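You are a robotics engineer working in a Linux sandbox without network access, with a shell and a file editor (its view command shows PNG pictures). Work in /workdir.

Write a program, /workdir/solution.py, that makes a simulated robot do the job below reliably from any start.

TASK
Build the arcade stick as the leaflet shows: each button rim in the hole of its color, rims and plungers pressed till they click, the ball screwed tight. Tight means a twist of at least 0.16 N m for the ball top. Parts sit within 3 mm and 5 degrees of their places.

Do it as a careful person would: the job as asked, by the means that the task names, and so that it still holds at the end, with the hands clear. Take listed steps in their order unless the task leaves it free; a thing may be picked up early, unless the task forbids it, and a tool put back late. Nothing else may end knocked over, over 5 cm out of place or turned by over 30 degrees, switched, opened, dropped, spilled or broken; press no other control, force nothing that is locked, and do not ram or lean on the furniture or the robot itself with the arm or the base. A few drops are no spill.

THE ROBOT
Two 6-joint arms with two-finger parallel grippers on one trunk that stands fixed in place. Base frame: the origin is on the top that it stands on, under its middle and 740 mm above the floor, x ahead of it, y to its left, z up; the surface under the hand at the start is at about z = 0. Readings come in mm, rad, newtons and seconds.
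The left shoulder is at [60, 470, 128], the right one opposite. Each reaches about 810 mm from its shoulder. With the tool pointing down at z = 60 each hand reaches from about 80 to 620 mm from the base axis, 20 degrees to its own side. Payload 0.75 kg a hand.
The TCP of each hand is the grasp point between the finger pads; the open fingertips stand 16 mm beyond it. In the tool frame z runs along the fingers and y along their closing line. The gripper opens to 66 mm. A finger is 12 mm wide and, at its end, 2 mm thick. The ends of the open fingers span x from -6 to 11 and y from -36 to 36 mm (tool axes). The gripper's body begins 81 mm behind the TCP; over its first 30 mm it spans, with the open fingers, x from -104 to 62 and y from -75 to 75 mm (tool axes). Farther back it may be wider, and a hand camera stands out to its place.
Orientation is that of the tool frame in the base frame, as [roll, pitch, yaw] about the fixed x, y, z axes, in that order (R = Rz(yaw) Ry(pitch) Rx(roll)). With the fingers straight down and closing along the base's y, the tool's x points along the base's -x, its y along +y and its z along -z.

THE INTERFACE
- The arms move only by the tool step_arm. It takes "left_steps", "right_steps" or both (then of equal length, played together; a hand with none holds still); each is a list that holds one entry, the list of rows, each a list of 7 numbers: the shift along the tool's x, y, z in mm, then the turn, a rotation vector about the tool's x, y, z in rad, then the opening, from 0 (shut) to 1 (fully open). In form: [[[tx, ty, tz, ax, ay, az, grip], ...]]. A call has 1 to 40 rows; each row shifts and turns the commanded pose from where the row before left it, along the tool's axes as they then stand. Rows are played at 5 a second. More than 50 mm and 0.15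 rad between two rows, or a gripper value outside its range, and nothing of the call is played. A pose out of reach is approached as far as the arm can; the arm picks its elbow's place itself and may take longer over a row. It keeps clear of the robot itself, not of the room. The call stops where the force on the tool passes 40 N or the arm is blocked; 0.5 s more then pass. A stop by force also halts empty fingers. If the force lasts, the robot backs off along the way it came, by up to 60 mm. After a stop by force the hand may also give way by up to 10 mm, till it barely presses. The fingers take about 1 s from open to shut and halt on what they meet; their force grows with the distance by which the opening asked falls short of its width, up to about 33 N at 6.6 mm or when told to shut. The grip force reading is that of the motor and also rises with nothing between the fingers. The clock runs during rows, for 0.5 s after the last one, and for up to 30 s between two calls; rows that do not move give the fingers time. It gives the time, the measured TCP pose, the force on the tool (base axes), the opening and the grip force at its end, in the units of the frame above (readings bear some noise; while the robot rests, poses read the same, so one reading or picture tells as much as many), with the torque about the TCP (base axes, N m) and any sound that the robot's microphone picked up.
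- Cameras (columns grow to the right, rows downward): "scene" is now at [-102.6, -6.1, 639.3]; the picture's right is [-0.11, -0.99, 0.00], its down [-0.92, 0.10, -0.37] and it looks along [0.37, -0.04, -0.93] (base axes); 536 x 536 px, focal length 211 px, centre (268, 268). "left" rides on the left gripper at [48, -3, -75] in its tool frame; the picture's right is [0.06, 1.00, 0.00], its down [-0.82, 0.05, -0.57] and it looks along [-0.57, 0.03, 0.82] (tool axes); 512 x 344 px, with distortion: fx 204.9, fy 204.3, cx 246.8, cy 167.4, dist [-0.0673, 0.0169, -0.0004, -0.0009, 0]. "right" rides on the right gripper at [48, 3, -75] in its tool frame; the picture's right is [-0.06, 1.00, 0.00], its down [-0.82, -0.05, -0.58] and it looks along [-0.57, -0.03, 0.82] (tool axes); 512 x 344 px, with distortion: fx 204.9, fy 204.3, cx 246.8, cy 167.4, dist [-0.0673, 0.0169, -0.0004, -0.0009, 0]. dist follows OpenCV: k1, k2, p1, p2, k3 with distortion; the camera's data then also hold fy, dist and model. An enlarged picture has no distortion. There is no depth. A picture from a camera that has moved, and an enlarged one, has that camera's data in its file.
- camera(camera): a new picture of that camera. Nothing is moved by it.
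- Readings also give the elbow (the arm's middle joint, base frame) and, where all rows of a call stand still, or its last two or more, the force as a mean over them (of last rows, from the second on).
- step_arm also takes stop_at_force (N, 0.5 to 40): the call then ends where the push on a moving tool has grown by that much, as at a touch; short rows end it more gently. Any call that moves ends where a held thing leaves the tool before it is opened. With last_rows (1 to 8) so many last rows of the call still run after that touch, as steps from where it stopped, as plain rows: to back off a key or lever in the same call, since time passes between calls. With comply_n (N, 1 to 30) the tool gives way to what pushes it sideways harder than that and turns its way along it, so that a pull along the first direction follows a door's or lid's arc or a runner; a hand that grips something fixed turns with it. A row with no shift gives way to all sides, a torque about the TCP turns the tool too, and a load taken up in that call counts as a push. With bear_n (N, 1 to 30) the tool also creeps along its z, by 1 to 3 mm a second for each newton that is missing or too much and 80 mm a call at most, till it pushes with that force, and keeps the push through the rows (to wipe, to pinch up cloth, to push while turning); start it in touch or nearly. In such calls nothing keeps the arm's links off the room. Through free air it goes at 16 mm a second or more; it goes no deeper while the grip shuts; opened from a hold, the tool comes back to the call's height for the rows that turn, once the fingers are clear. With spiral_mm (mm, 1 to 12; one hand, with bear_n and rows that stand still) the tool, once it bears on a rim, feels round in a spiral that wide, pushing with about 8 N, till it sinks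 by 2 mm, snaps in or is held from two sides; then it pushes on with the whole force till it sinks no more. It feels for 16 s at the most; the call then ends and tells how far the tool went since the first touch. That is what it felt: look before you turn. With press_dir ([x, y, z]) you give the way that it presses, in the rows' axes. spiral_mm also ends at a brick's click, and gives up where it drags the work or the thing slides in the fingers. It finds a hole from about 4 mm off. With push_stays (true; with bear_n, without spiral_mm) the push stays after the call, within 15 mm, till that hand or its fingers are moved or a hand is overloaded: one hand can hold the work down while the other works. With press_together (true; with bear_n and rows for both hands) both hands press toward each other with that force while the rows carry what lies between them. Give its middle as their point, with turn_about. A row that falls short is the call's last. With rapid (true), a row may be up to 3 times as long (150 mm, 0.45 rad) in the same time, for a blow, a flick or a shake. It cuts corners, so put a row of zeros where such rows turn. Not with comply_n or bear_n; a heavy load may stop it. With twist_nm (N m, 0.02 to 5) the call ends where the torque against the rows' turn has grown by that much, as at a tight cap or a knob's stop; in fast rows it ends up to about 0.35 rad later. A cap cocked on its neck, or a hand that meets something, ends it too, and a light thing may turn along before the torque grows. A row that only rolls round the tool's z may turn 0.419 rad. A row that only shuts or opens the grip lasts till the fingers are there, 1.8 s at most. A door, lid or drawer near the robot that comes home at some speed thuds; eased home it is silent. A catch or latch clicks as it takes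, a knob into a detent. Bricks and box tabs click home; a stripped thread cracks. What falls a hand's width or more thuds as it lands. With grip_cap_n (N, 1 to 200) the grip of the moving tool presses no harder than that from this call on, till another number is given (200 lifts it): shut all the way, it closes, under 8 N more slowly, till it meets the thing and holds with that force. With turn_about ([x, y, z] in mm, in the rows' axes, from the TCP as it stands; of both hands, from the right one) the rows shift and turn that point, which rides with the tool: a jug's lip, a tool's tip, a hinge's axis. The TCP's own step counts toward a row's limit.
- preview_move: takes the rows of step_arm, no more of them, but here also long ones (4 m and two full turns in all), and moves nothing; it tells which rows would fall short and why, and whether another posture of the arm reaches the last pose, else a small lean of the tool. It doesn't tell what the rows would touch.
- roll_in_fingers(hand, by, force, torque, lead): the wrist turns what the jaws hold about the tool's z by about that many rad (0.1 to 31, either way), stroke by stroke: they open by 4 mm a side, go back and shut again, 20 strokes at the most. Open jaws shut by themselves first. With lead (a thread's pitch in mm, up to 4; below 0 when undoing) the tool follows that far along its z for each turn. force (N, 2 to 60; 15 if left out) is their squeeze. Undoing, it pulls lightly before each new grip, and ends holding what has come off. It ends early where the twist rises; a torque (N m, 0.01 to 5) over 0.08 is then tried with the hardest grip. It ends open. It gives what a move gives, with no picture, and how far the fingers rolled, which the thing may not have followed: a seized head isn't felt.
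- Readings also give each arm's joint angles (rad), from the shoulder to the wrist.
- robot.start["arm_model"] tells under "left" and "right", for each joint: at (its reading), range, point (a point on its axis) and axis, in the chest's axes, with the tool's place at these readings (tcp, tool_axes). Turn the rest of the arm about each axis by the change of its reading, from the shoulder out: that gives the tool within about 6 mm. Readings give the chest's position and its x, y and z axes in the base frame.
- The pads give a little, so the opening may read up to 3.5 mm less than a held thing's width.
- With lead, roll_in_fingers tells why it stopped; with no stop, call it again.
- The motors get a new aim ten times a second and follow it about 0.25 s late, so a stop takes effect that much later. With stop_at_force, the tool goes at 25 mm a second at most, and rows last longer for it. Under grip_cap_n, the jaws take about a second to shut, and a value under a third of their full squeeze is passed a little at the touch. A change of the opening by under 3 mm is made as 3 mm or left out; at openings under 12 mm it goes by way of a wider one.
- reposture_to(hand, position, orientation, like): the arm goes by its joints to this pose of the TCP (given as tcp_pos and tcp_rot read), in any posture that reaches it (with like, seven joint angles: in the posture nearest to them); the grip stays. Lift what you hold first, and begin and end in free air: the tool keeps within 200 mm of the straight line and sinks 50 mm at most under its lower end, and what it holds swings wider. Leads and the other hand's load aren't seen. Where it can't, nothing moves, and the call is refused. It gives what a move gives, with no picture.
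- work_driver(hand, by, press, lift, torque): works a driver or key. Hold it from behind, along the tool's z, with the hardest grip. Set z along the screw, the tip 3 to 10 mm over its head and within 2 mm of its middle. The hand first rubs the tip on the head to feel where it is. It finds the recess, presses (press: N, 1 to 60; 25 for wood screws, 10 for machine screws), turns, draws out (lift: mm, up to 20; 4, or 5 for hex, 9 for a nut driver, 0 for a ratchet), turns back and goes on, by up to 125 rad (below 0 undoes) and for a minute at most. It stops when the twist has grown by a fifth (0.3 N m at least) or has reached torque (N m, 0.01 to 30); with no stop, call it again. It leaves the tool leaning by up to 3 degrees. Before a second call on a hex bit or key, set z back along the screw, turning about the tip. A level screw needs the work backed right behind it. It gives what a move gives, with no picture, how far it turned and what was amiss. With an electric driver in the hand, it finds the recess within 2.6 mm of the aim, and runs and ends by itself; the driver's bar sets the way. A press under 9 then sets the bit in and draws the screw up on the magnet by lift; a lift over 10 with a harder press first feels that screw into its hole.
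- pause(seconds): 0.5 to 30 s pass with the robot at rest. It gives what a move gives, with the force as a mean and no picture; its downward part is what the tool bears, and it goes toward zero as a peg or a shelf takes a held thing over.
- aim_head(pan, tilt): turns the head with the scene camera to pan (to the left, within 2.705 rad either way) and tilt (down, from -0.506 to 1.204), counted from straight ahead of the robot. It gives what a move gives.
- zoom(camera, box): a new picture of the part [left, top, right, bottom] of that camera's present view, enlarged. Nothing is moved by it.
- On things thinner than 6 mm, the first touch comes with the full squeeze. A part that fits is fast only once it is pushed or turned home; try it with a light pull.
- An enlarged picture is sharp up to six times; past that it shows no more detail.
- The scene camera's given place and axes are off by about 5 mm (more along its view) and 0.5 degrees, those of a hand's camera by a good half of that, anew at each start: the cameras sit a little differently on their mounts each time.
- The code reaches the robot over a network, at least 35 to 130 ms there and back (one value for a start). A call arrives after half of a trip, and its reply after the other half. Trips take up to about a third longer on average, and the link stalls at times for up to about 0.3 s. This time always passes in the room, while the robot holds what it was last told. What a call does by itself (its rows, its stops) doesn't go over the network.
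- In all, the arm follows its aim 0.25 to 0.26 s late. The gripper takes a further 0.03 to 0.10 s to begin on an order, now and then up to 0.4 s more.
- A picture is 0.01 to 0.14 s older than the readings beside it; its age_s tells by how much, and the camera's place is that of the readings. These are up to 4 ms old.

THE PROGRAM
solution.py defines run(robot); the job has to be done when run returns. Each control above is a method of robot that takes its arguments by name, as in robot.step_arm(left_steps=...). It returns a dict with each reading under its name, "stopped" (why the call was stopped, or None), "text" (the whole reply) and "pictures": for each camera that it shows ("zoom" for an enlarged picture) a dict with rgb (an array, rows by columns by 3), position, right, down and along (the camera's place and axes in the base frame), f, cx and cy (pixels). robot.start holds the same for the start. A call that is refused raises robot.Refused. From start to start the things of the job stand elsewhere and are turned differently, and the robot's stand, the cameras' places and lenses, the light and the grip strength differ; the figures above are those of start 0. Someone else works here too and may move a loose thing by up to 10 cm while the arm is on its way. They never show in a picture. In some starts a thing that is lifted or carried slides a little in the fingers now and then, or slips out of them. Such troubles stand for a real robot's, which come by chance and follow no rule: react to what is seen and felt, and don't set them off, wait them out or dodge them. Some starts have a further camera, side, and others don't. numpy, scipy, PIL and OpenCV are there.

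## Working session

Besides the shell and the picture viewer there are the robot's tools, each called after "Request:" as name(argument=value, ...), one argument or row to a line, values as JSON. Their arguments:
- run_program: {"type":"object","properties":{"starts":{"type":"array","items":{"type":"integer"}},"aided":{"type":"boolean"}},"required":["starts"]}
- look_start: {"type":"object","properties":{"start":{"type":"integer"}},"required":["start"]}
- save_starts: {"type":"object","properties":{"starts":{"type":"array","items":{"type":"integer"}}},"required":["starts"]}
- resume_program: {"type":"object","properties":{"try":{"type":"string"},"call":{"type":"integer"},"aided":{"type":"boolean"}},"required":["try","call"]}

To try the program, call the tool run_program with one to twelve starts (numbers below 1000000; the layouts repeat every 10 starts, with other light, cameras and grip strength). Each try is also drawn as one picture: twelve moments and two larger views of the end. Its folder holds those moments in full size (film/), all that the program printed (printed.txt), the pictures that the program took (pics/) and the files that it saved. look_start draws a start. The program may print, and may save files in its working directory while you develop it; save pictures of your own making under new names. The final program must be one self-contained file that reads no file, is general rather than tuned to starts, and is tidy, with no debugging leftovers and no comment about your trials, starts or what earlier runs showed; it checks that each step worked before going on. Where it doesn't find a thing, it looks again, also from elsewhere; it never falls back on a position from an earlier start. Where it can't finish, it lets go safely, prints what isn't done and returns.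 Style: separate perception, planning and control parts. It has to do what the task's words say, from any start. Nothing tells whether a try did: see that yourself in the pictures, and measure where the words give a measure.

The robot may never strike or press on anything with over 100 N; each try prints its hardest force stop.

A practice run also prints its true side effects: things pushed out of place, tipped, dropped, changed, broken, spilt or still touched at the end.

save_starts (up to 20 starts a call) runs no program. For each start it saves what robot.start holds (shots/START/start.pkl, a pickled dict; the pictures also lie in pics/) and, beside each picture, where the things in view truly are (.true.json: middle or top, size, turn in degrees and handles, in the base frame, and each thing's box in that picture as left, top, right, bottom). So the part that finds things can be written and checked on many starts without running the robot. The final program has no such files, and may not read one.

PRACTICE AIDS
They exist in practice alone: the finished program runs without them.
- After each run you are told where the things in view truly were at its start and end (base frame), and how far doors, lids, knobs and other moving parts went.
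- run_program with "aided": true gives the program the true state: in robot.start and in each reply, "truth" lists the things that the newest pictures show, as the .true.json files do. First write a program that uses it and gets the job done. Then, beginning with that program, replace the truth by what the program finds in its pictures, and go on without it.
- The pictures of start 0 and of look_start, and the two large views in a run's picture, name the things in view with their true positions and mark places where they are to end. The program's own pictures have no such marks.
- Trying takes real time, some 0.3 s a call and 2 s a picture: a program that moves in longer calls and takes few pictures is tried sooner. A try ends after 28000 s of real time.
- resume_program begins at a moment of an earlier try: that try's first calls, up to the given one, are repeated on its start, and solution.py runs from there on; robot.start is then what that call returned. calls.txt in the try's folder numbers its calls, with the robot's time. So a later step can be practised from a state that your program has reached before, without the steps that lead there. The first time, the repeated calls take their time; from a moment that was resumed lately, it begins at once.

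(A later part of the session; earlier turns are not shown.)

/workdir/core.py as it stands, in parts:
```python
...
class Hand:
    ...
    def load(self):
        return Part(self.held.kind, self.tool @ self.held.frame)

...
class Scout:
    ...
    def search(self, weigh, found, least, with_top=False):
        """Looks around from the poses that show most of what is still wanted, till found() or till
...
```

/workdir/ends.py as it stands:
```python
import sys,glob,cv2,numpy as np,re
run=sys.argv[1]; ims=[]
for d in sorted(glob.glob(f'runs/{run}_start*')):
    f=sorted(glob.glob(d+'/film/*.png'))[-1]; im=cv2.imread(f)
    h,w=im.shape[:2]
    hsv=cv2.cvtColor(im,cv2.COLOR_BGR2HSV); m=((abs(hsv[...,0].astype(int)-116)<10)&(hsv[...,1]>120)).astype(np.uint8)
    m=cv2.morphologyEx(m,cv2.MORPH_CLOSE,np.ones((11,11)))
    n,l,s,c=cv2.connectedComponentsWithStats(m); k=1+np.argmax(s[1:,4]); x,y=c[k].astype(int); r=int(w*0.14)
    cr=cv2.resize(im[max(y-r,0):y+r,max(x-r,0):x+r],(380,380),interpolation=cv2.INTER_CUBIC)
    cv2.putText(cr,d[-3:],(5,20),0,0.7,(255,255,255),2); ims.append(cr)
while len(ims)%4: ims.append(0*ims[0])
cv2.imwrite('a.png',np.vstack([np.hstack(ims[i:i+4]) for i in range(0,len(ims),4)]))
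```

View /workdir/a.png

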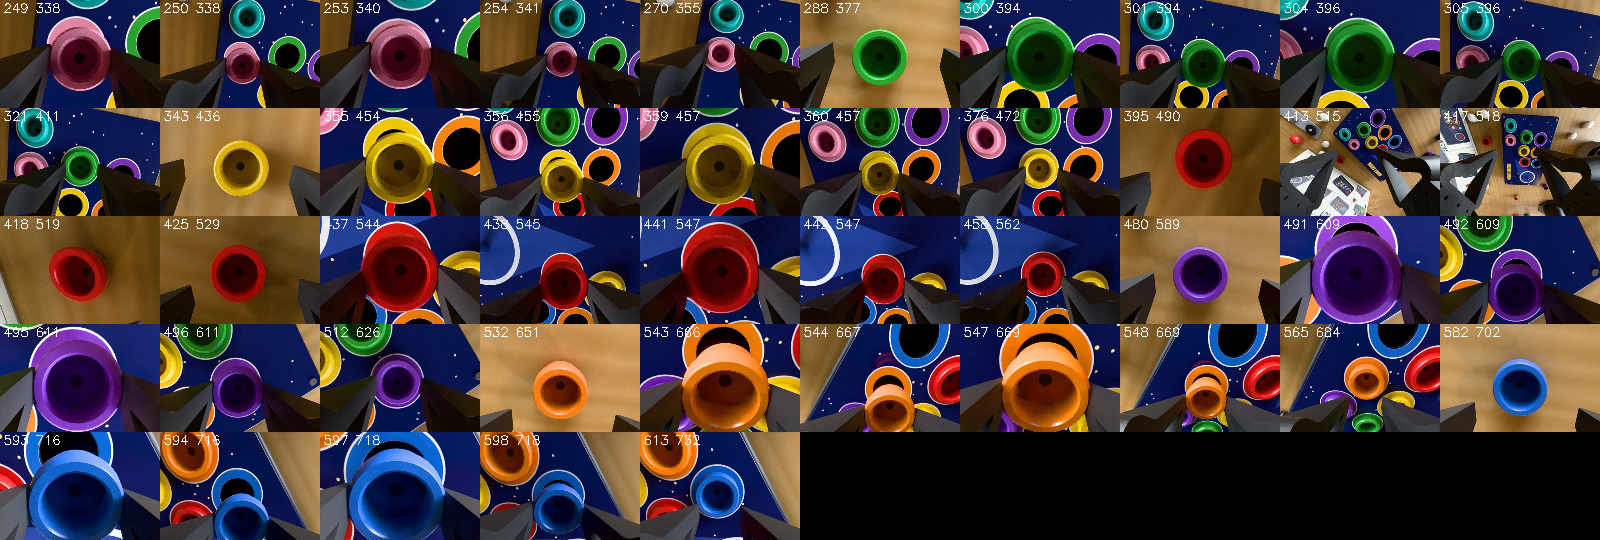

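View /workdir/b.png

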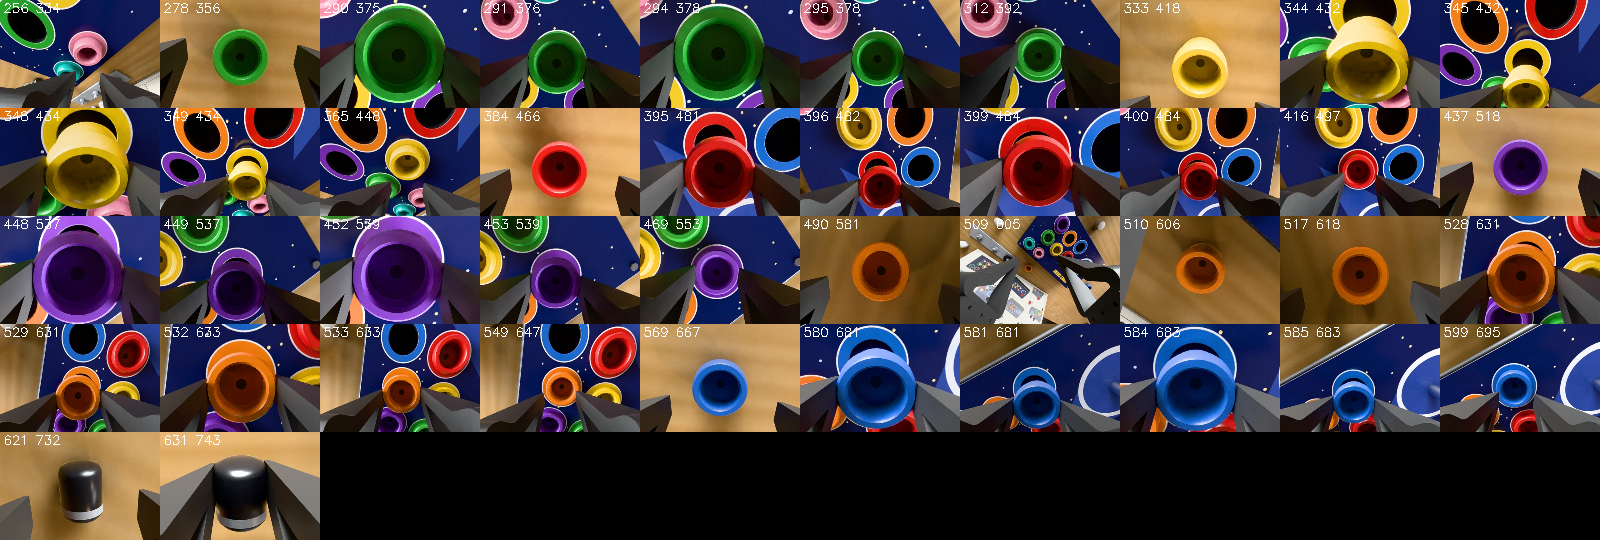

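```bash
cd /workdir && python3 - <<'E'
import glob,re,cv2,numpy as np,json
for st,calls in ((159,(395,418,425)),(162,(490,510,517))):
    d=f'runs/051_start{st}'
    fs=sorted(glob.glob(d+'/pics/*_zoom.png'),key=lambda f:int(re.search(r'(\d+)_zoom',f).group(1)))
    z=[(int(c[0]),float(c[1])) for c in (l.split() for l in open(d+'/calls.txt')) if c[3]=='zoom']
    for f,(n,t) in zip(fs,z):
        if n in calls:
            j=json.load(open(f[:-4]+'.json'))
            im=cv2.imread(f); hsv=cv2.cvtColor(im,cv2.COLOR_BGR2HSV)
            m=((hsv[...,1]>215)&(hsv[...,0]<14)|(hsv[...,0]>170)&(hsv[...,1]>200))
            ys,xs=np.nonzero(m)
            u,v=xs.mean(),ys.mean()
            ray=np.array(j['along'])+np.array(j['right'])*(u-j['cx'])/j['f']+np.array(j['down'])*(v-j['cy'])/j['f']
            p=np.array(j['position']); hit=p+ray*(18-p[2])/ray[2]
            print(st,n,f,'cam',np.round(p),'hit',np.round(hit),len(xs), np.round(j['along'],2))
    for l in open(d+'/calls.txt'):
        c=l.split()
        if calls[0]-6<=int(c[0])<=calls[0]+18: print(l.strip(),end=' | ')
    print()
E
```

```text
159 395 runs/051_start159/pics/436_zoom.png cam [448.  12. 163.] hit [441.  13.  18.] 28701 [-0.14  0.27 -0.95]
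159 418 runs/051_start159/pics/460_zoom.png cam [ 321. -104.  267.] hit [444. -66.  18.] 25981 [-0.01  0.44 -0.9 ]
159 425 runs/051_start159/pics/467_zoom.png cam [460. -70. 155.] hit [441. -67.  18.] 30503 [-0.33 -0.11 -0.94]
389 484.5 s step_arm | 390 484.9 s preview_move | 391 485.2 s preview_move | 392 485.6 s preview_move | 393 488.3 s step_arm | 394 489.5 s step_arm | 395 489.6 s zoom | 396 491.8 s step_arm | 397 492.9 s step_arm | 398 493.9 s step_arm | 399 494.7 s step_arm | 400 495.5 s step_arm | 401 496.9 s step_arm | 402 498.4 s step_arm | 403 499.4 s step_arm | 404 500.2 s step_arm | 405 502.2 s step_arm | 406 503.3 s step_arm | 407 504.8 s reposture_to | 408 505.1 s preview_move | 409 509.6 s step_arm | 410 509.8 s preview_move | 411 513.6 s step_arm | 412 514.5 s step_arm | 413 514.6 s zoom | 
162 490 runs/051_start162/pics/534_zoom.png cam [436.  27. 155.] hit [435.  42.  18.] 15515 [-0.1   0.34 -0.94]
162 510 runs/051_start162/pics/554_zoom.png cam [308. -91. 263.] hit [429. -41.  18.] 8696 [ 0.36  0.29 -0.88]
162 517 runs/051_start162/pics/562_zoom.png cam [439. -34. 160.] hit [432. -43.  18.] 14733 [-0.17 -0.27 -0.95]
484 566.5 s preview_move | 485 566.9 s preview_move | 486 567.4 s preview_move | 487 576.0 s step_arm | 488 579.5 s step_arm | 489 580.7 s step_arm | 490 580.8 s zoom | 491 582.7 s step_arm | 492 583.6 s step_arm | 493 584.6 s step_arm | 494 585.5 s step_arm | 495 586.2 s step_arm | 496 587.6 s step_arm | 497 588.9 s step_arm | 498 589.9 s step_arm | 499 590.6 s step_arm | 500 592.6 s step_arm | 501 593.6 s step_arm | 502 595.2 s reposture_to | 503 595.4 s preview_move | 504 599.8 s step_arm | 505 600.5 s reposture_to | 506 600.7 s preview_move | 507 604.5 s step_arm | 508 605.2 s step_arm | 
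```

Request:
run_program(
  starts=[7163,7164,7165,7166,7167,7168,7169,7170,7171,7172],
)

```text
start 7163: the program ran to its end; ended at 1565 s after 1358 calls; force stops 0; side effects: none; picture: runs/052_start7163/film.png
truly, at the start (base frame, mm): arcade stick case middle [183.0, -55.0, 47.0], turned -83.0 degrees; dust cover middle [385.0, -288.0, 15.0], turned -93.0 degrees; shaft sleeve middle [419.0, -432.0, 7.0], turned 91.0 degrees; red button rim middle [332.0, 137.0, 12.0], turned 157.0 degrees; yellow button rim middle [269.0, 244.0, 12.0], turned -54.0 degrees; green button rim middle [194.0, 243.0, 12.0], turned 173.0 degrees; blue button rim middle [119.0, 190.0, 12.0], turned -152.0 degrees; orange button rim middle [296.0, 428.0, 12.0], turned 82.0 degrees; purple button rim middle [267.0, 325.0, 12.0], turned -32.0 degrees; pink button rim middle [419.0, 220.0, 12.0], turned 168.0 degrees; teal button rim middle [336.0, 59.0, 12.0], turned -83.0 degrees; white plunger middle [218.0, -336.0, 11.0], turned 119.0 degrees; white plunger middle [253.0, -285.0, 11.0], turned 75.0 degrees; white plunger middle [322.0, -258.0, 11.0], turned 79.0 degrees; white plunger middle [452.0, -392.0, 11.0], turned 30.0 degrees; white plunger middle [333.0, -78.0, 11.0], turned -93.0 degrees
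truly, at the end (base frame, mm): arcade stick case middle [183.0, -55.0, 47.0], turned -83.0 degrees; dust cover middle [152.0, 33.0, 54.0], turned -60.0 degrees; red button rim middle [181.0, -43.0, 48.0], turned -175.0 degrees; yellow button rim middle [197.0, -89.0, 48.0], turned -129.0 degrees; green button rim middle [199.0, -138.0, 48.0], turned 97.0 degrees; blue button rim middle [131.0, -46.0, 48.0], turned 107.0 degrees; orange button rim middle [147.0, -92.0, 48.0], turned -51.0 degrees; purple button rim middle [149.0, -140.0, 48.0], turned 43.0 degrees; pink button rim middle [251.0, -119.0, 48.0], turned 169.0 degrees; teal button rim middle [257.0, -162.0, 48.0], turned -81.0 degrees; white plunger middle [147.0, -92.0, 56.0], turned 152.0 degrees; white plunger middle [197.0, -89.0, 56.0], turned 105.0 degrees; white plunger middle [199.0, -138.0, 56.0], turned 106.0 degrees; white plunger middle [181.0, -43.0, 56.0], turned 92.0 degrees; white plunger middle [149.0, -140.0, 56.0], turned -73.0 degrees; white plunger middle [131.0, -46.0, 56.0], turned -5.0 degrees
teal rim in its hole: done
pink rim in its hole: done
green rim in its hole: done
yellow rim in its hole: done
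red rim in its hole: done
purple rim in its hole: done
orange rim in its hole: done
blue rim in its hole: done
black plunger in the teal rim: done
black plunger in the pink rim: done
white plunger in the green rim: done
white plunger in the yellow rim: done
white plunger in the red rim: done
white plunger in the purple rim: done
white plunger in the orange rim: done
white plunger in the blue rim: done
dust cover on the shaft: done
sleeve on the shaft: the case is not where it was
sleeve on the shaft: done
ball on the shaft: done

start 7164: the program ran to its end; ended at 1541 s after 1294 calls; force stops 0; side effects: none; picture: runs/052_start7164/film.png
truly, at the start (base frame, mm): arcade stick case middle [255.0, -50.0, 47.0], turned -90.0 degrees; dust cover middle [367.0, -284.0, 15.0], turned -87.0 degrees; shaft sleeve middle [424.0, -156.0, 14.0], turned -61.0 degrees; red button rim middle [64.0, 322.0, 12.0], turned 175.0 degrees; yellow button rim middle [219.0, 239.0, 12.0], turned -109.0 degrees; green button rim middle [258.0, 164.0, 12.0], turned -162.0 degrees; blue button rim middle [217.0, 316.0, 12.0], turned -125.0 degrees; orange button rim middle [328.0, 249.0, 12.0], turned 76.0 degrees; purple button rim middle [129.0, 316.0, 12.0], turned 69.0 degrees; pink button rim middle [26.0, 220.0, 12.0], turned -73.0 degrees; teal button rim middle [137.0, 249.0, 12.0], turned -86.0 degrees; white plunger middle [36.0, -164.0, 11.0], turned 46.0 degrees; white plunger middle [300.0, -264.0, 11.0], turned -1.0 degrees; white plunger middle [265.0, -329.0, 11.0], turned -63.0 degrees; white plunger middle [102.0, -237.0, 11.0], turned 28.0 degrees; white plunger middle [377.0, -208.0, 11.0], turned 122.0 degrees
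truly, at the end (base frame, mm): arcade stick case middle [254.0, -51.0, 47.0], turned -89.0 degrees; dust cover middle [232.0, 40.0, 54.0], turned -105.0 degrees; shaft sleeve middle [233.0, 41.0, 69.0], turned 16.0 degrees; red button rim middle [253.0, -39.0, 48.0], turned -19.0 degrees; yellow button rim middle [264.0, -87.0, 48.0], turned -169.0 degrees; green button rim middle [260.0, -135.0, 48.0], turned -84.0 degrees; blue button rim middle [203.0, -35.0, 48.0], turned -64.0 degrees; orange button rim middle [214.0, -83.0, 48.0], turned -152.0 degrees; purple button rim middle [210.0, -131.0, 48.0], turned 176.0 degrees; pink button rim middle [314.0, -122.0, 48.0], turned -129.0 degrees; teal button rim middle [315.0, -166.0, 48.0], turned -176.0 degrees; white plunger middle [203.0, -35.0, 56.0], turned 28.0 degrees; white plunger middle [264.0, -87.0, 56.0], turned 17.0 degrees; white plunger middle [253.0, -39.0, 56.0], turned -32.0 degrees; white plunger middle [214.0, -83.0, 56.0], turned 13.0 degrees; white plunger middle [260.0, -135.0, 56.0], turned 136.0 degrees
teal rim in its hole: done
pink rim in its hole: done
green rim in its hole: done
yellow rim in its hole: done
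red rim in its hole: done
purple rim in its hole: done
orange rim in its hole: done
blue rim in its hole: done
black plunger in the teal rim: done
black plunger in the pink rim: done
white plunger in the green rim: done
white plunger in the yellow rim: done
white plunger in the red rim: done
white plunger in the purple rim: done
white plunger in the orange rim: done
white plunger in the blue rim: done
dust cover on the shaft: done
sleeve on the shaft: done
ball on the shaft: done

start 7165: the program ran to its end; ended at 1514 s after 1291 calls; force stops 0; side effects: none; picture: runs/052_start7165/film.png
truly, at the start (base frame, mm): arcade stick case middle [325.0, -8.0, 47.0], turned -91.0 degrees; dust cover middle [398.0, -237.0, 15.0], turned -90.0 degrees; shaft sleeve middle [347.0, -268.0, 14.0], turned 177.0 degrees; red button rim middle [184.0, 3.0, 12.0], turned -44.0 degrees; yellow button rim middle [104.0, 202.0, 12.0], turned -166.0 degrees; green button rim middle [369.0, 240.0, 12.0], turned 55.0 degrees; blue button rim middle [214.0, 410.0, 12.0], turned 84.0 degrees; orange button rim middle [459.0, 293.0, 12.0], turned -37.0 degrees; purple button rim middle [451.0, 421.0, 12.0], turned -123.0 degrees; pink button rim middle [231.0, 317.0, 12.0], turned 85.0 degrees; teal button rim middle [164.0, 184.0, 12.0], turned 156.0 degrees; white plunger middle [340.0, -455.0, 11.0], turned 5.0 degrees; white plunger middle [542.0, -276.0, 11.0], turned 47.0 degrees; white plunger middle [78.0, -51.0, 11.0], turned -15.0 degrees; white plunger middle [245.0, -240.0, 11.0], turned 35.0 degrees; white plunger middle [411.0, -471.0, 11.0], turned -126.0 degrees
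truly, at the end (base frame, mm): arcade stick case middle [325.0, -7.0, 47.0], turned -91.0 degrees; dust cover middle [307.0, 85.0, 54.0], turned -107.0 degrees; shaft sleeve middle [307.0, 84.0, 69.0], turned -122.0 degrees; red button rim middle [325.0, 5.0, 48.0], turned -128.0 degrees; yellow button rim middle [334.0, -44.0, 48.0], turned 123.0 degrees; green button rim middle [329.0, -92.0, 48.0], turned 116.0 degrees; blue button rim middle [276.0, 10.0, 48.0], turned 131.0 degrees; orange button rim middle [285.0, -39.0, 48.0], turned -97.0 degrees; purple button rim middle [280.0, -87.0, 48.0], turned -1.0 degrees; pink button rim middle [384.0, -81.0, 48.0], turned -20.0 degrees; white plunger middle [329.0, -92.0, 56.0], turned 63.0 degrees; white plunger middle [280.0, -87.0, 56.0], turned 79.0 degrees; white plunger middle [285.0, -39.0, 56.0], turned -33.0 degrees; white plunger middle [325.0, 5.0, 56.0], turned -53.0 degrees; white plunger middle [334.0, -44.0, 56.0], turned 143.0 degrees; white plunger middle [276.0, 10.0, 56.0], turned 165.0 degrees
teal rim in its hole: done
pink rim in its hole: done
green rim in its hole: done
yellow rim in its hole: done
red rim in its hole: the red rim is not where it was
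red rim in its hole: done
purple rim in its hole: done
orange rim in its hole: done
blue rim in its hole: done
black plunger in the teal rim: done
black plunger in the pink rim: done
white plunger in the green rim: done
white plunger in the yellow rim: done
white plunger in the red rim: done
white plunger in the purple rim: done
white plunger in the orange rim: done
white plunger in the blue rim: done
dust cover on the shaft: done
sleeve on the shaft: done
ball on the shaft: done

start 7166: the program ran to its end; ended at 1491 s after 1269 calls; force stops 0; side effects: none; picture: runs/052_start7166/film.png
truly, at the start (base frame, mm): arcade stick case middle [341.0, 9.0, 47.0], turned -1.0 degrees; dust cover middle [420.0, -244.0, 15.0], turned -98.0 degrees; shaft sleeve middle [299.0, -402.0, 14.0], turned -11.0 degrees; red button rim middle [461.0, 273.0, 12.0], turned -141.0 degrees; yellow button rim middle [251.0, 161.0, 12.0], turned 136.0 degrees; green button rim middle [426.0, 147.0, 12.0], turned 74.0 degrees; blue button rim middle [238.0, 299.0, 12.0], turned 63.0 degrees; orange button rim middle [477.0, 390.0, 12.0], turned -19.0 degrees; purple button rim middle [154.0, 237.0, 12.0], turned 87.0 degrees; pink button rim middle [302.0, 275.0, 12.0], turned -131.0 degrees; teal button rim middle [174.0, 326.0, 12.0], turned 125.0 degrees; white plunger middle [277.0, -172.0, 11.0], turned -54.0 degrees; white plunger middle [589.0, -363.0, 11.0], turned -162.0 degrees; white plunger middle [134.0, -117.0, 11.0], turned 176.0 degrees; white plunger middle [220.0, -256.0, 11.0], turned -161.0 degrees; white plunger middle [143.0, 56.0, 11.0], turned -179.0 degrees
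truly, at the end (base frame, mm): arcade stick case middle [340.0, 8.0, 47.0], turned 0.0 degrees; dust cover middle [248.0, -11.0, 54.0], turned 38.0 degrees; shaft sleeve middle [249.0, -12.0, 69.0], turned -87.0 degrees; red button rim middle [328.0, 8.0, 48.0], turned -124.0 degrees; yellow button rim middle [376.0, 18.0, 48.0], turned 99.0 degrees; green button rim middle [424.0, 13.0, 48.0], turned 103.0 degrees; blue button rim middle [324.0, -42.0, 48.0], turned -12.0 degrees; orange button rim middle [372.0, -32.0, 48.0], turned -92.0 degrees; purple button rim middle [420.0, -37.0, 48.0], turned -173.0 degrees; pink button rim middle [413.0, 68.0, 48.0], turned -27.0 degrees; teal button rim middle [457.0, 67.0, 48.0], turned -131.0 degrees; white plunger middle [328.0, 8.0, 56.0], turned -141.0 degrees; white plunger middle [324.0, -42.0, 56.0], turned -106.0 degrees; white plunger middle [420.0, -37.0, 56.0], turned 72.0 degrees; white plunger middle [376.0, 18.0, 56.0], turned -114.0 degrees; white plunger middle [424.0, 13.0, 56.0], turned -121.0 degrees
teal rim in its hole: done
pink rim in its hole: done
green rim in its hole: done
yellow rim in its hole: done
red rim in its hole: done
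purple rim in its hole: done
orange rim in its hole: done
blue rim in its hole: done
black plunger in the teal rim: done
black plunger in the pink rim: done
white plunger in the green rim: done
white plunger in the yellow rim: done
white plunger in the red rim: done
white plunger in the purple rim: done
white plunger in the orange rim: done
white plunger in the blue rim: done
dust cover on the shaft: done
sleeve on the shaft: done
ball on the shaft: done

start 7167: the program ran to its end; ended at 1421 s after 1249 calls; force stops 0; side effects: none; picture: runs/052_start7167/film.png
truly, at the start (base frame, mm): arcade stick case middle [280.0, 0.0, 47.0], turned -97.0 degrees; dust cover middle [432.0, -224.0, 15.0], turned -99.0 degrees; shaft sleeve middle [525.0, -288.0, 14.0], turned 21.0 degrees; red button rim middle [154.0, 226.0, 12.0], turned -145.0 degrees; yellow button rim middle [426.0, 266.0, 12.0], turned 106.0 degrees; green button rim middle [264.0, 286.0, 12.0], turned 37.0 degrees; blue button rim middle [366.0, 247.0, 12.0], turned -67.0 degrees; orange button rim middle [406.0, 408.0, 12.0], turned 101.0 degrees; purple button rim middle [554.0, 268.0, 12.0], turned 74.0 degrees; pink button rim middle [429.0, -18.0, 12.0], turned -63.0 degrees; teal button rim middle [456.0, 166.0, 12.0], turned -89.0 degrees; white plunger middle [87.0, -105.0, 11.0], turned 1.0 degrees; white plunger middle [157.0, -242.0, 11.0], turned -80.0 degrees; white plunger middle [130.0, -80.0, 11.0], turned 168.0 degrees; white plunger middle [307.0, -227.0, 11.0], turned -131.0 degrees; white plunger middle [275.0, -351.0, 11.0], turned -81.0 degrees
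truly, at the end (base frame, mm): arcade stick case middle [280.0, 1.0, 47.0], turned -97.0 degrees; dust cover middle [271.0, 95.0, 54.0], turned -83.0 degrees; red button rim middle [281.0, 13.0, 48.0], turned -70.0 degrees; yellow button rim middle [285.0, -36.0, 48.0], turned 49.0 degrees; green button rim middle [275.0, -83.0, 48.0], turned -37.0 degrees; blue button rim middle [232.0, 23.0, 48.0], turned -97.0 degrees; orange button rim middle [236.0, -26.0, 48.0], turned 28.0 degrees; purple button rim middle [226.0, -73.0, 48.0], turned 31.0 degrees; pink button rim middle [330.0, -78.0, 48.0], turned -49.0 degrees; teal button rim middle [325.0, -122.0, 48.0], turned -121.0 degrees; white plunger middle [232.0, 23.0, 56.0], turned -75.0 degrees; white plunger middle [226.0, -73.0, 56.0], turned -77.0 degrees; white plunger middle [236.0, -26.0, 56.0], turned 152.0 degrees; white plunger middle [275.0, -83.0, 56.0], turned -119.0 degrees; white plunger middle [281.0, 13.0, 56.0], turned -155.0 degrees; white plunger middle [285.0, -36.0, 56.0], turned -84.0 degrees
teal rim in its hole: done
pink rim in its hole: done
green rim in its hole: done
yellow rim in its hole: done
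red rim in its hole: done
purple rim in its hole: the purple rim is not where it was
purple rim in its hole: done
orange rim in its hole: done
blue rim in its hole: done
black plunger in the teal rim: done
black plunger in the pink rim: done
white plunger in the green rim: done
white plunger in the yellow rim: done
white plunger in the red rim: done
white plunger in the purple rim: done
white plunger in the orange rim: done
white plunger in the blue rim: done
dust cover on the shaft: done
sleeve on the shaft: done
ball on the shaft: done

start 7168: the program ran to its end; ended at 1382 s after 1227 calls; force stops 1, the hardest at 40 N; side effects: none; picture: runs/052_start7168/film.png
truly, at the start (base frame, mm): arcade stick case middle [312.0, -10.0, 47.0], turned 87.0 degrees; dust cover middle [459.0, -180.0, 15.0], turned -92.0 degrees; shaft sleeve middle [150.0, -104.0, 14.0], turned -169.0 degrees; red button rim middle [470.0, 196.0, 12.0], turned -3.0 degrees; yellow button rim middle [132.0, 20.0, 12.0], turned -59.0 degrees; green button rim middle [164.0, 278.0, 12.0], turned -8.0 degrees; blue button rim middle [392.0, 380.0, 12.0], turned 130.0 degrees; orange button rim middle [263.0, 410.0, 12.0], turned 166.0 degrees; purple button rim middle [312.0, 285.0, 12.0], turned 113.0 degrees; pink button rim middle [241.0, 232.0, 12.0], turned -158.0 degrees; teal button rim middle [311.0, 208.0, 12.0], turned 16.0 degrees; white plunger middle [264.0, -244.0, 11.0], turned -18.0 degrees; white plunger middle [525.0, -349.0, 11.0], turned 126.0 degrees; white plunger middle [98.0, -224.0, 11.0], turned 62.0 degrees; white plunger middle [159.0, -42.0, 11.0], turned -178.0 degrees; white plunger middle [454.0, 96.0, 11.0], turned -8.0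 degrees
truly, at the end (base frame, mm): arcade stick case middle [312.0, -10.0, 47.0], turned 87.0 degrees; dust cover middle [328.0, -103.0, 54.0], turned -76.0 degrees; red button rim middle [312.0, -22.0, 48.0], turned -31.0 degrees; yellow button rim middle [304.0, 26.0, 48.0], turned 60.0 degrees; green button rim middle [310.0, 74.0, 48.0], turned -9.0 degrees; blue button rim middle [361.0, -28.0, 48.0], turned 62.0 degrees; orange button rim middle [354.0, 20.0, 48.0], turned 29.0 degrees; purple button rim middle [360.0, 68.0, 48.0], turned 172.0 degrees; pink button rim middle [255.0, 65.0, 48.0], turned -158.0 degrees; teal button rim middle [257.0, 108.0, 48.0], turned 0.0 degrees; white plunger middle [312.0, -22.0, 56.0], turned -90.0 degrees; white plunger middle [361.0, -28.0, 56.0], turned -178.0 degrees; white plunger middle [354.0, 20.0, 56.0], turned 124.0 degrees; white plunger middle [310.0, 74.0, 56.0], turned -169.0 degrees; white plunger middle [304.0, 26.0, 56.0], turned -19.0 degrees; white plunger middle [360.0, 68.0, 56.0], turned -108.0 degrees
teal rim in its hole: done
pink rim in its hole: done
green rim in its hole: done
yellow rim in its hole: done
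red rim in its hole: done
purple rim in its hole: done
orange rim in its hole: done
blue rim in its hole: done
black plunger in the teal rim: the black plunger did not click
black plunger in the teal rim: done
black plunger in the pink rim: done
white plunger in the green rim: done
white plunger in the yellow rim: done
white plunger in the red rim: done
white plunger in the purple rim: done
white plunger in the orange rim: done
white plunger in the blue rim: done
dust cover on the shaft: done
sleeve on the shaft: done
ball on the shaft: done

start 7169: the program ran to its end; ended at 1619 s after 1354 calls; force stops 1, the hardest at 40 N; side effects: none; picture: runs/052_start7169/film.png
truly, at the start (base frame, mm): arcade stick case middle [289.0, 3.0, 47.0], turned -95.0 degrees; dust cover middle [418.0, -226.0, 15.0], turned -86.0 degrees; shaft sleeve middle [375.0, -432.0, 14.0], turned -16.0 degrees; red button rim middle [443.0, 26.0, 12.0], turned 119.0 degrees; yellow button rim middle [152.0, 322.0, 12.0], turned -125.0 degrees; green button rim middle [231.0, 250.0, 12.0], turned 89.0 degrees; blue button rim middle [89.0, 168.0, 12.0], turned 101.0 degrees; orange button rim middle [343.0, 313.0, 12.0], turned 6.0 degrees; purple button rim middle [157.0, 211.0, 12.0], turned -79.0 degrees; pink button rim middle [485.0, 397.0, 12.0], turned 4.0 degrees; teal button rim middle [424.0, -48.0, 12.0], turned 0.0 degrees; white plunger middle [266.0, -409.0, 11.0], turned 142.0 degrees; white plunger middle [101.0, -76.0, 11.0], turned 98.0 degrees; white plunger middle [475.0, -150.0, 11.0], turned 28.0 degrees; white plunger middle [57.0, -112.0, 11.0], turned -78.0 degrees; white plunger middle [427.0, -158.0, 11.0], turned 149.0 degrees
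truly, at the end (base frame, mm): arcade stick case middle [288.0, 3.0, 47.0], turned -95.0 degrees; dust cover middle [277.0, 97.0, 54.0], turned -106.0 degrees; shaft sleeve middle [276.0, 96.0, 69.0], turned -114.0 degrees; red button rim middle [290.0, 15.0, 48.0], turned 67.0 degrees; yellow button rim middle [295.0, -33.0, 48.0], turned 38.0 degrees; green button rim middle [287.0, -81.0, 48.0], turned 179.0 degrees; blue button rim middle [240.0, 24.0, 48.0], turned 146.0 degrees; orange button rim middle [246.0, -25.0, 48.0], turned -60.0 degrees; purple button rim middle [237.0, -72.0, 48.0], turned 57.0 degrees; pink button rim middle [342.0, -74.0, 48.0], turned 22.0 degrees; teal button rim middle [338.0, -118.0, 48.0], turned 17.0 degrees; white plunger middle [290.0, 15.0, 56.0], turned 113.0 degrees; white plunger middle [246.0, -25.0, 56.0], turned 86.0 degrees; white plunger middle [240.0, 24.0, 56.0], turned 53.0 degrees; white plunger middle [237.0, -72.0, 56.0], turned -95.0 degrees; white plunger middle [295.0, -33.0, 56.0], turned 169.0 degrees
teal rim in its hole: done
pink rim in its hole: done
green rim in its hole: done
yellow rim in its hole: done
red rim in its hole: the red rim is not where it was
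red rim in its hole: done
purple rim in its hole: done
orange rim in its hole: done
blue rim in its hole: done
black plunger in the teal rim: done
black plunger in the pink rim: done
white plunger in the green rim: done
white plunger in the yellow rim: done
white plunger in the red rim: done
white plunger in the purple rim: done
white plunger in the orange rim: done
white plunger in the blue rim: done
dust cover on the shaft: done
sleeve on the shaft: done
ball on the shaft: done

start 7170: the program ran to its end; ended at 1495 s after 1230 calls; force stops 0; side effects: none; picture: runs/052_start7170/film.png
truly, at the start (base frame, mm): arcade stick case middle [208.0, -60.0, 47.0], turned -89.0 degrees; dust cover middle [370.0, -267.0, 15.0], turned -86.0 degrees; shaft sleeve middle [303.0, -456.0, 14.0], turned -64.0 degrees; red button rim middle [253.0, 263.0, 12.0], turned -81.0 degrees; yellow button rim middle [11.0, 285.0, 12.0], turned 122.0 degrees; green button rim middle [316.0, 261.0, 12.0], turned -148.0 degrees; blue button rim middle [327.0, 137.0, 12.0], turned -165.0 degrees; orange button rim middle [491.0, 220.0, 12.0], turned 63.0 degrees; purple button rim middle [71.0, 165.0, 12.0], turned -130.0 degrees; pink button rim middle [414.0, -49.0, 12.0], turned 152.0 degrees; teal button rim middle [401.0, 266.0, 12.0], turned 40.0 degrees; white plunger middle [55.0, -240.0, 11.0], turned -169.0 degrees; white plunger middle [402.0, -175.0, 11.0], turned -86.0 degrees; white plunger middle [6.0, -124.0, 11.0], turned -115.0 degrees; white plunger middle [257.0, -325.0, 11.0], turned 109.0 degrees; white plunger middle [433.0, -456.0, 11.0], turned 101.0 degrees
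truly, at the end (base frame, mm): arcade stick case middle [208.0, -60.0, 47.0], turned -88.0 degrees; dust cover middle [185.0, 31.0, 54.0], turned 46.0 degrees; red button rim middle [207.0, -48.0, 48.0], turned -3.0 degrees; yellow button rim middle [219.0, -95.0, 48.0], turned 51.0 degrees; green button rim middle [216.0, -144.0, 48.0], turned -56.0 degrees; blue button rim middle [157.0, -45.0, 48.0], turned -104.0 degrees; orange button rim middle [168.0, -93.0, 48.0], turned 47.0 degrees; purple button rim middle [166.0, -141.0, 48.0], turned 154.0 degrees; pink button rim middle [270.0, -130.0, 48.0], turned 154.0 degrees; teal button rim middle [271.0, -174.0, 48.0], turned 101.0 degrees; white plunger middle [207.0, -48.0, 56.0], turned -180.0 degrees; white plunger middle [166.0, -141.0, 56.0], turned -55.0 degrees; white plunger middle [168.0, -93.0, 56.0], turned -144.0 degrees; white plunger middle [219.0, -95.0, 56.0], turned 134.0 degrees; white plunger middle [216.0, -144.0, 56.0], turned 166.0 degrees; white plunger middle [157.0, -45.0, 56.0], turned 77.0 degrees
teal rim in its hole: done
pink rim in its hole: done
green rim in its hole: done
yellow rim in its hole: done
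red rim in its hole: done
purple rim in its hole: done
orange rim in its hole: done
blue rim in its hole: done
black plunger in the teal rim: done
black plunger in the pink rim: done
white plunger in the green rim: done
white plunger in the yellow rim: done
white plunger in the red rim: done
white plunger in the purple rim: done
white plunger in the orange rim: done
white plunger in the blue rim: done
dust cover on the shaft: done
sleeve on the shaft: done
ball on the shaft: done

start 7171: the program ran to its end; ended at 1531 s after 1278 calls; force stops 0; side effects: none; picture: runs/052_start7171/film.png
truly, at the start (base frame, mm): arcade stick case middle [266.0, 38.0, 47.0], turned -153.0 degrees; dust cover middle [382.0, -157.0, 15.0], turned -90.0 degrees; shaft sleeve middle [122.0, -137.0, 14.0], turned -7.0 degrees; red button rim middle [39.0, 306.0, 12.0], turned 122.0 degrees; yellow button rim middle [317.0, 407.0, 12.0], turned 5.0 degrees; green button rim middle [325.0, 347.0, 12.0], turned -160.0 degrees; blue button rim middle [205.0, 245.0, 12.0], turned 155.0 degrees; orange button rim middle [247.0, 339.0, 12.0], turned 71.0 degrees; purple button rim middle [128.0, 263.0, 12.0], turned -92.0 degrees; pink button rim middle [165.0, 361.0, 12.0], turned 72.0 degrees; teal button rim middle [285.0, 254.0, 12.0], turned 3.0 degrees; white plunger middle [445.0, -376.0, 11.0], turned 60.0 degrees; white plunger middle [584.0, -210.0, 11.0], turned 163.0 degrees; white plunger middle [289.0, -296.0, 11.0], turned 146.0 degrees; white plunger middle [263.0, -388.0, 11.0], turned 166.0 degrees; white plunger middle [467.0, -197.0, 11.0], turned -44.0 degrees
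truly, at the end (base frame, mm): arcade stick case middle [266.0, 38.0, 47.0], turned -153.0 degrees; dust cover middle [339.0, 98.0, 54.0], turned -135.0 degrees; red button rim middle [277.0, 43.0, 48.0], turned -118.0 degrees; yellow button rim middle [239.0, 13.0, 48.0], turned 65.0 degrees; green button rim middle [194.0, -5.0, 48.0], turned 156.0 degrees; blue button rim middle [258.0, 90.0, 48.0], turned 138.0 degrees; orange button rim middle [220.0, 59.0, 48.0], turned 42.0 degrees; purple button rim middle [175.0, 41.0, 48.0], turned -107.0 degrees; pink button rim middle [229.0, -48.0, 48.0], turned -166.0 degrees; teal button rim middle [190.0, -68.0, 48.0], turned 79.0 degrees; white plunger middle [175.0, 41.0, 56.0], turned 1.0 degrees; white plunger middle [258.0, 90.0, 56.0], turned -150.0 degrees; white plunger middle [277.0, 43.0, 56.0], turned 128.0 degrees; white plunger middle [194.0, -5.0, 56.0], turned -151.0 degrees; white plunger middle [220.0, 59.0, 56.0], turned -48.0 degrees; white plunger middle [239.0, 13.0, 56.0], turned -1.0 degrees
teal rim in its hole: done
pink rim in its hole: done
green rim in its hole: done
yellow rim in its hole: done
red rim in its hole: done
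purple rim in its hole: done
orange rim in its hole: done
blue rim in its hole: done
black plunger in the teal rim: done
black plunger in the pink rim: the black plunger is not where it was
black plunger in the pink rim: done
white plunger in the green rim: done
white plunger in the yellow rim: done
white plunger in the red rim: done
white plunger in the purple rim: done
white plunger in the orange rim: done
white plunger in the blue rim: done
dust cover on the shaft: done
sleeve on the shaft: done
ball on the shaft: done

start 7172: the program ran to its end; ended at 1663 s after 1313 calls; force stops 0; side effects: none; picture: runs/052_start7172/film.png
truly, at the start (base frame, mm): arcade stick case middle [286.0, 12.0, 47.0], turned -92.0 degrees; dust cover middle [459.0, -138.0, 15.0], turned -93.0 degrees; shaft sleeve middle [166.0, -385.0, 14.0], turned -162.0 degrees; red button rim middle [373.0, 288.0, 12.0], turned 66.0 degrees; yellow button rim middle [407.0, 209.0, 12.0], turned -19.0 degrees; green button rim middle [375.0, 467.0, 12.0], turned 33.0 degrees; blue button rim middle [307.0, 270.0, 12.0], turned 63.0 degrees; orange button rim middle [435.0, 44.0, 12.0], turned 56.0 degrees; purple button rim middle [148.0, 284.0, 12.0], turned -35.0 degrees; pink button rim middle [248.0, 231.0, 12.0], turned 70.0 degrees; teal button rim middle [432.0, 143.0, 12.0], turned -161.0 degrees; white plunger middle [142.0, 38.0, 11.0], turned 139.0 degrees; white plunger middle [306.0, -279.0, 11.0], turned 179.0 degrees; white plunger middle [359.0, -454.0, 11.0], turned 9.0 degrees; white plunger middle [524.0, -304.0, 11.0], turned -149.0 degrees; white plunger middle [85.0, -155.0, 11.0], turned -38.0 degrees
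truly, at the end (base frame, mm): arcade stick case middle [286.0, 12.0, 47.0], turned -92.0 degrees; dust cover middle [269.0, 105.0, 54.0], turned 43.0 degrees; red button rim middle [286.0, 24.0, 48.0], turned 144.0 degrees; yellow button rim middle [294.0, -24.0, 48.0], turned -80.0 degrees; green button rim middle [289.0, -72.0, 48.0], turned 169.0 degrees; blue button rim middle [236.0, 30.0, 48.0], turned 36.0 degrees; orange button rim middle [244.0, -18.0, 48.0], turned 27.0 degrees; purple button rim middle [239.0, -66.0, 48.0], turned 103.0 degrees; pink button rim middle [343.0, -62.0, 48.0], turned 11.0 degrees; teal button rim middle [341.0, -106.0, 48.0], turned -160.0 degrees; white plunger middle [286.0, 24.0, 56.0], turned 17.0 degrees; white plunger middle [294.0, -24.0, 56.0], turned 82.0 degrees; white plunger middle [239.0, -66.0, 56.0], turned 71.0 degrees; white plunger middle [236.0, 30.0, 56.0], turned -105.0 degrees; white plunger middle [244.0, -18.0, 56.0], turned -60.0 degrees; white plunger middle [289.0, -72.0, 56.0], turned 150.0 degrees
teal rim in its hole: done
pink rim in its hole: done
green rim in its hole: done
yellow rim in its hole: done
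red rim in its hole: done
purple rim in its hole: done
orange rim in its hole: done
blue rim in its hole: done
black plunger in the teal rim: done
black plunger in the pink rim: done
white plunger in the green rim: done
white plunger in the yellow rim: done
white plunger in the red rim: done
white plunger in the purple rim: done
white plunger in the orange rim: done
white plunger in the blue rim: done
dust cover on the shaft: done
sleeve on the shaft: done
ball on the shaft: done
```

```bash
cd /workdir && python3 ends.py 052; python3 t_drift.py 052 2>&1 | cut -c1-70; python3 - <<'E'
import glob,re,cv2,numpy as np
ims=[]
for d in sorted(glob.glob('runs/051_start*')+glob.glob('runs/052_start*')):
    fs=sorted(glob.glob(d+'/pics/*_zoom.png'),key=lambda f:int(re.search(r'(\d+)_zoom',f).group(1)))
    im=cv2.resize(cv2.imread(fs[-1]),(310,208)); cv2.putText(im,d.split('start')[1],(3,18),0,0.6,(255,255,255),2); ims.append(im)
cv2.imwrite('b.png',np.vstack([np.hstack(ims[i:i+5]) for i in range(0,len(ims),5)]))
E
cmp core.py solution.py && echo same
```

```text
runs/052_start7163 11 strokes; shaft [-1.5 -0.5] 0.3 counts 121 steps 
runs/052_start7164 9 strokes; shaft [-2.2 -1.1] 0.7 counts 88 steps [[
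runs/052_start7165 9 strokes; shaft [0.5 0. ] 3.3 counts 55 steps [[0.
runs/052_start7166 9 strokes; shaft [-0.4 -2. ] 0.6 counts 57 steps [[
runs/052_start7167 9 strokes; shaft [-0.1  0.4] 0.2 counts 57 steps [[
runs/052_start7168 9 strokes; shaft [0.9 0.1] 0.1 counts 122 steps [[-
runs/052_start7169 9 strokes; shaft [-0.3  0.1] -0.2 counts 56 steps [
runs/052_start7170 9 strokes; shaft [-0.9 -0.3] 0.2 counts 80 steps [[
runs/052_start7171 9 strokes; shaft [0.1 0.1] -0.0 counts 120 steps [[
runs/052_start7172 9 strokes; shaft [0.4 0. ] -0.8 counts 56 steps [[0
same
```

View /workdir/a.png

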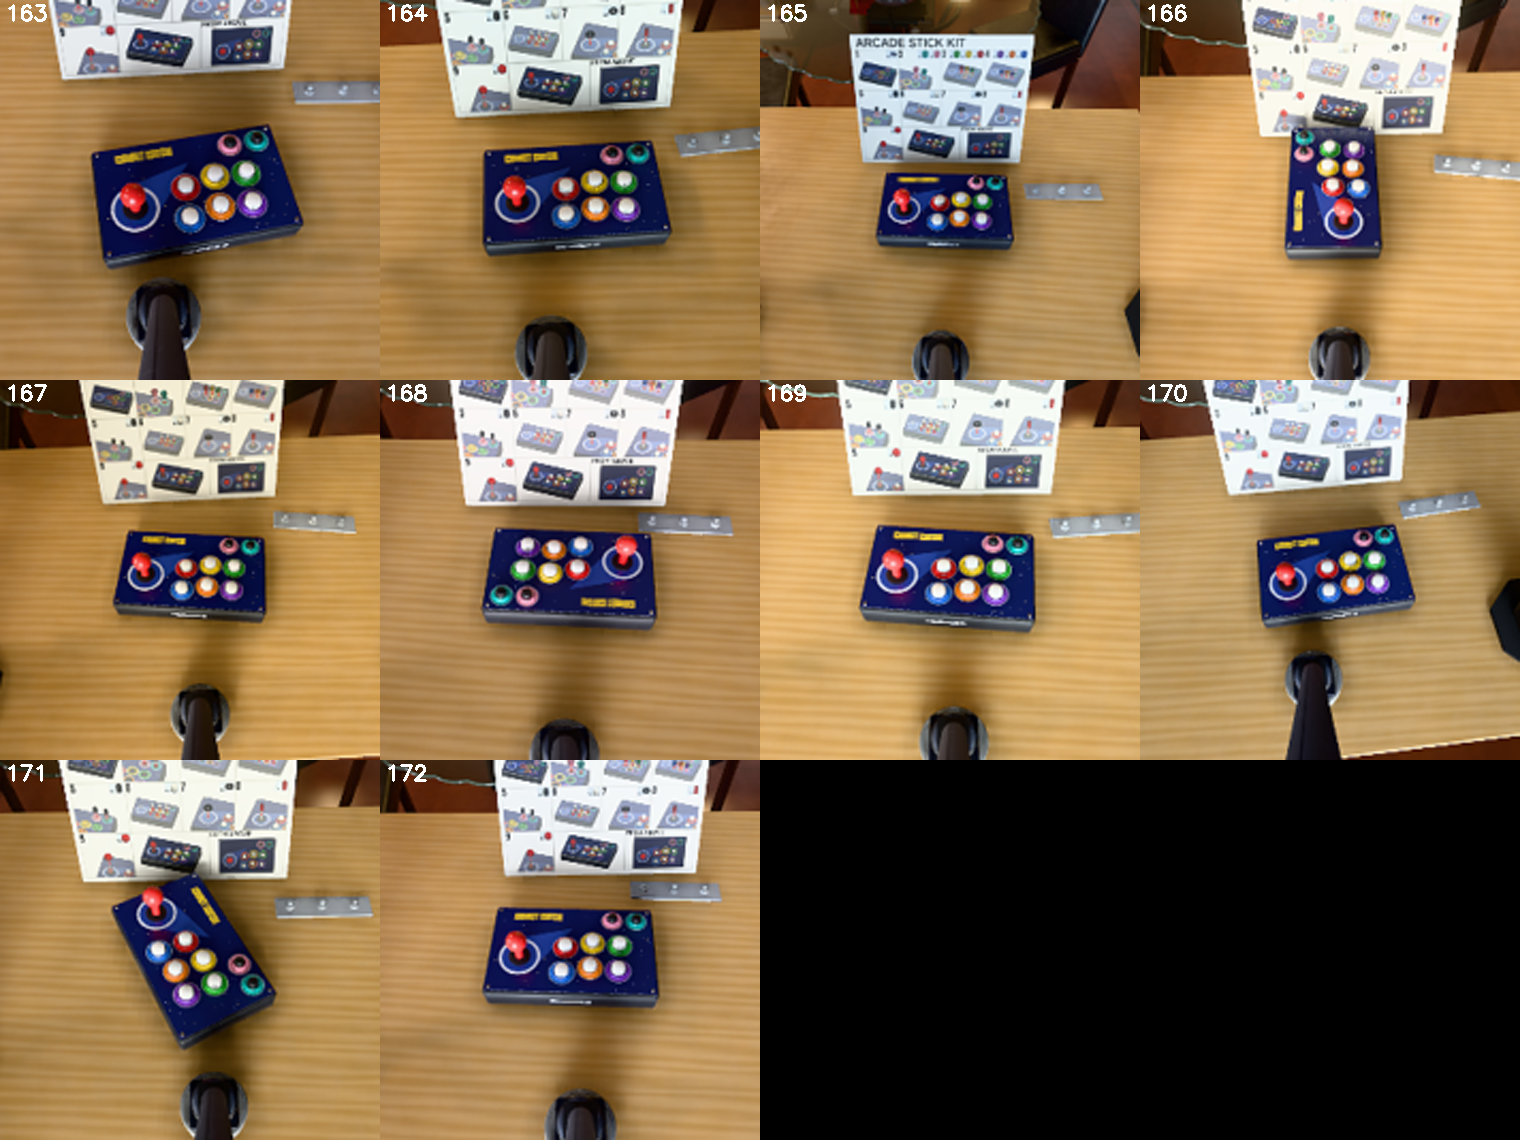

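View /workdir/b.png

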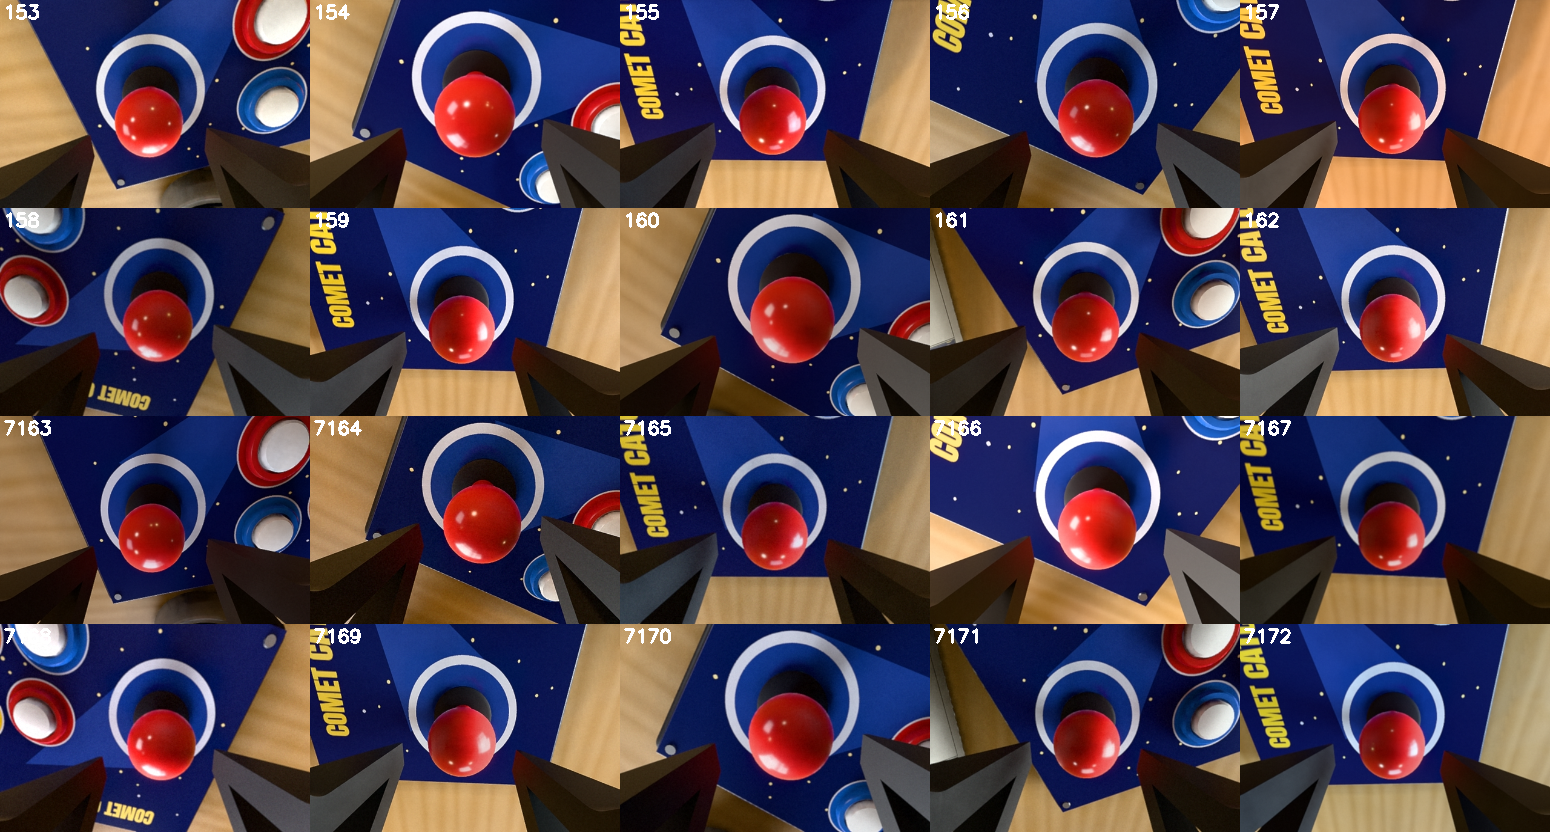

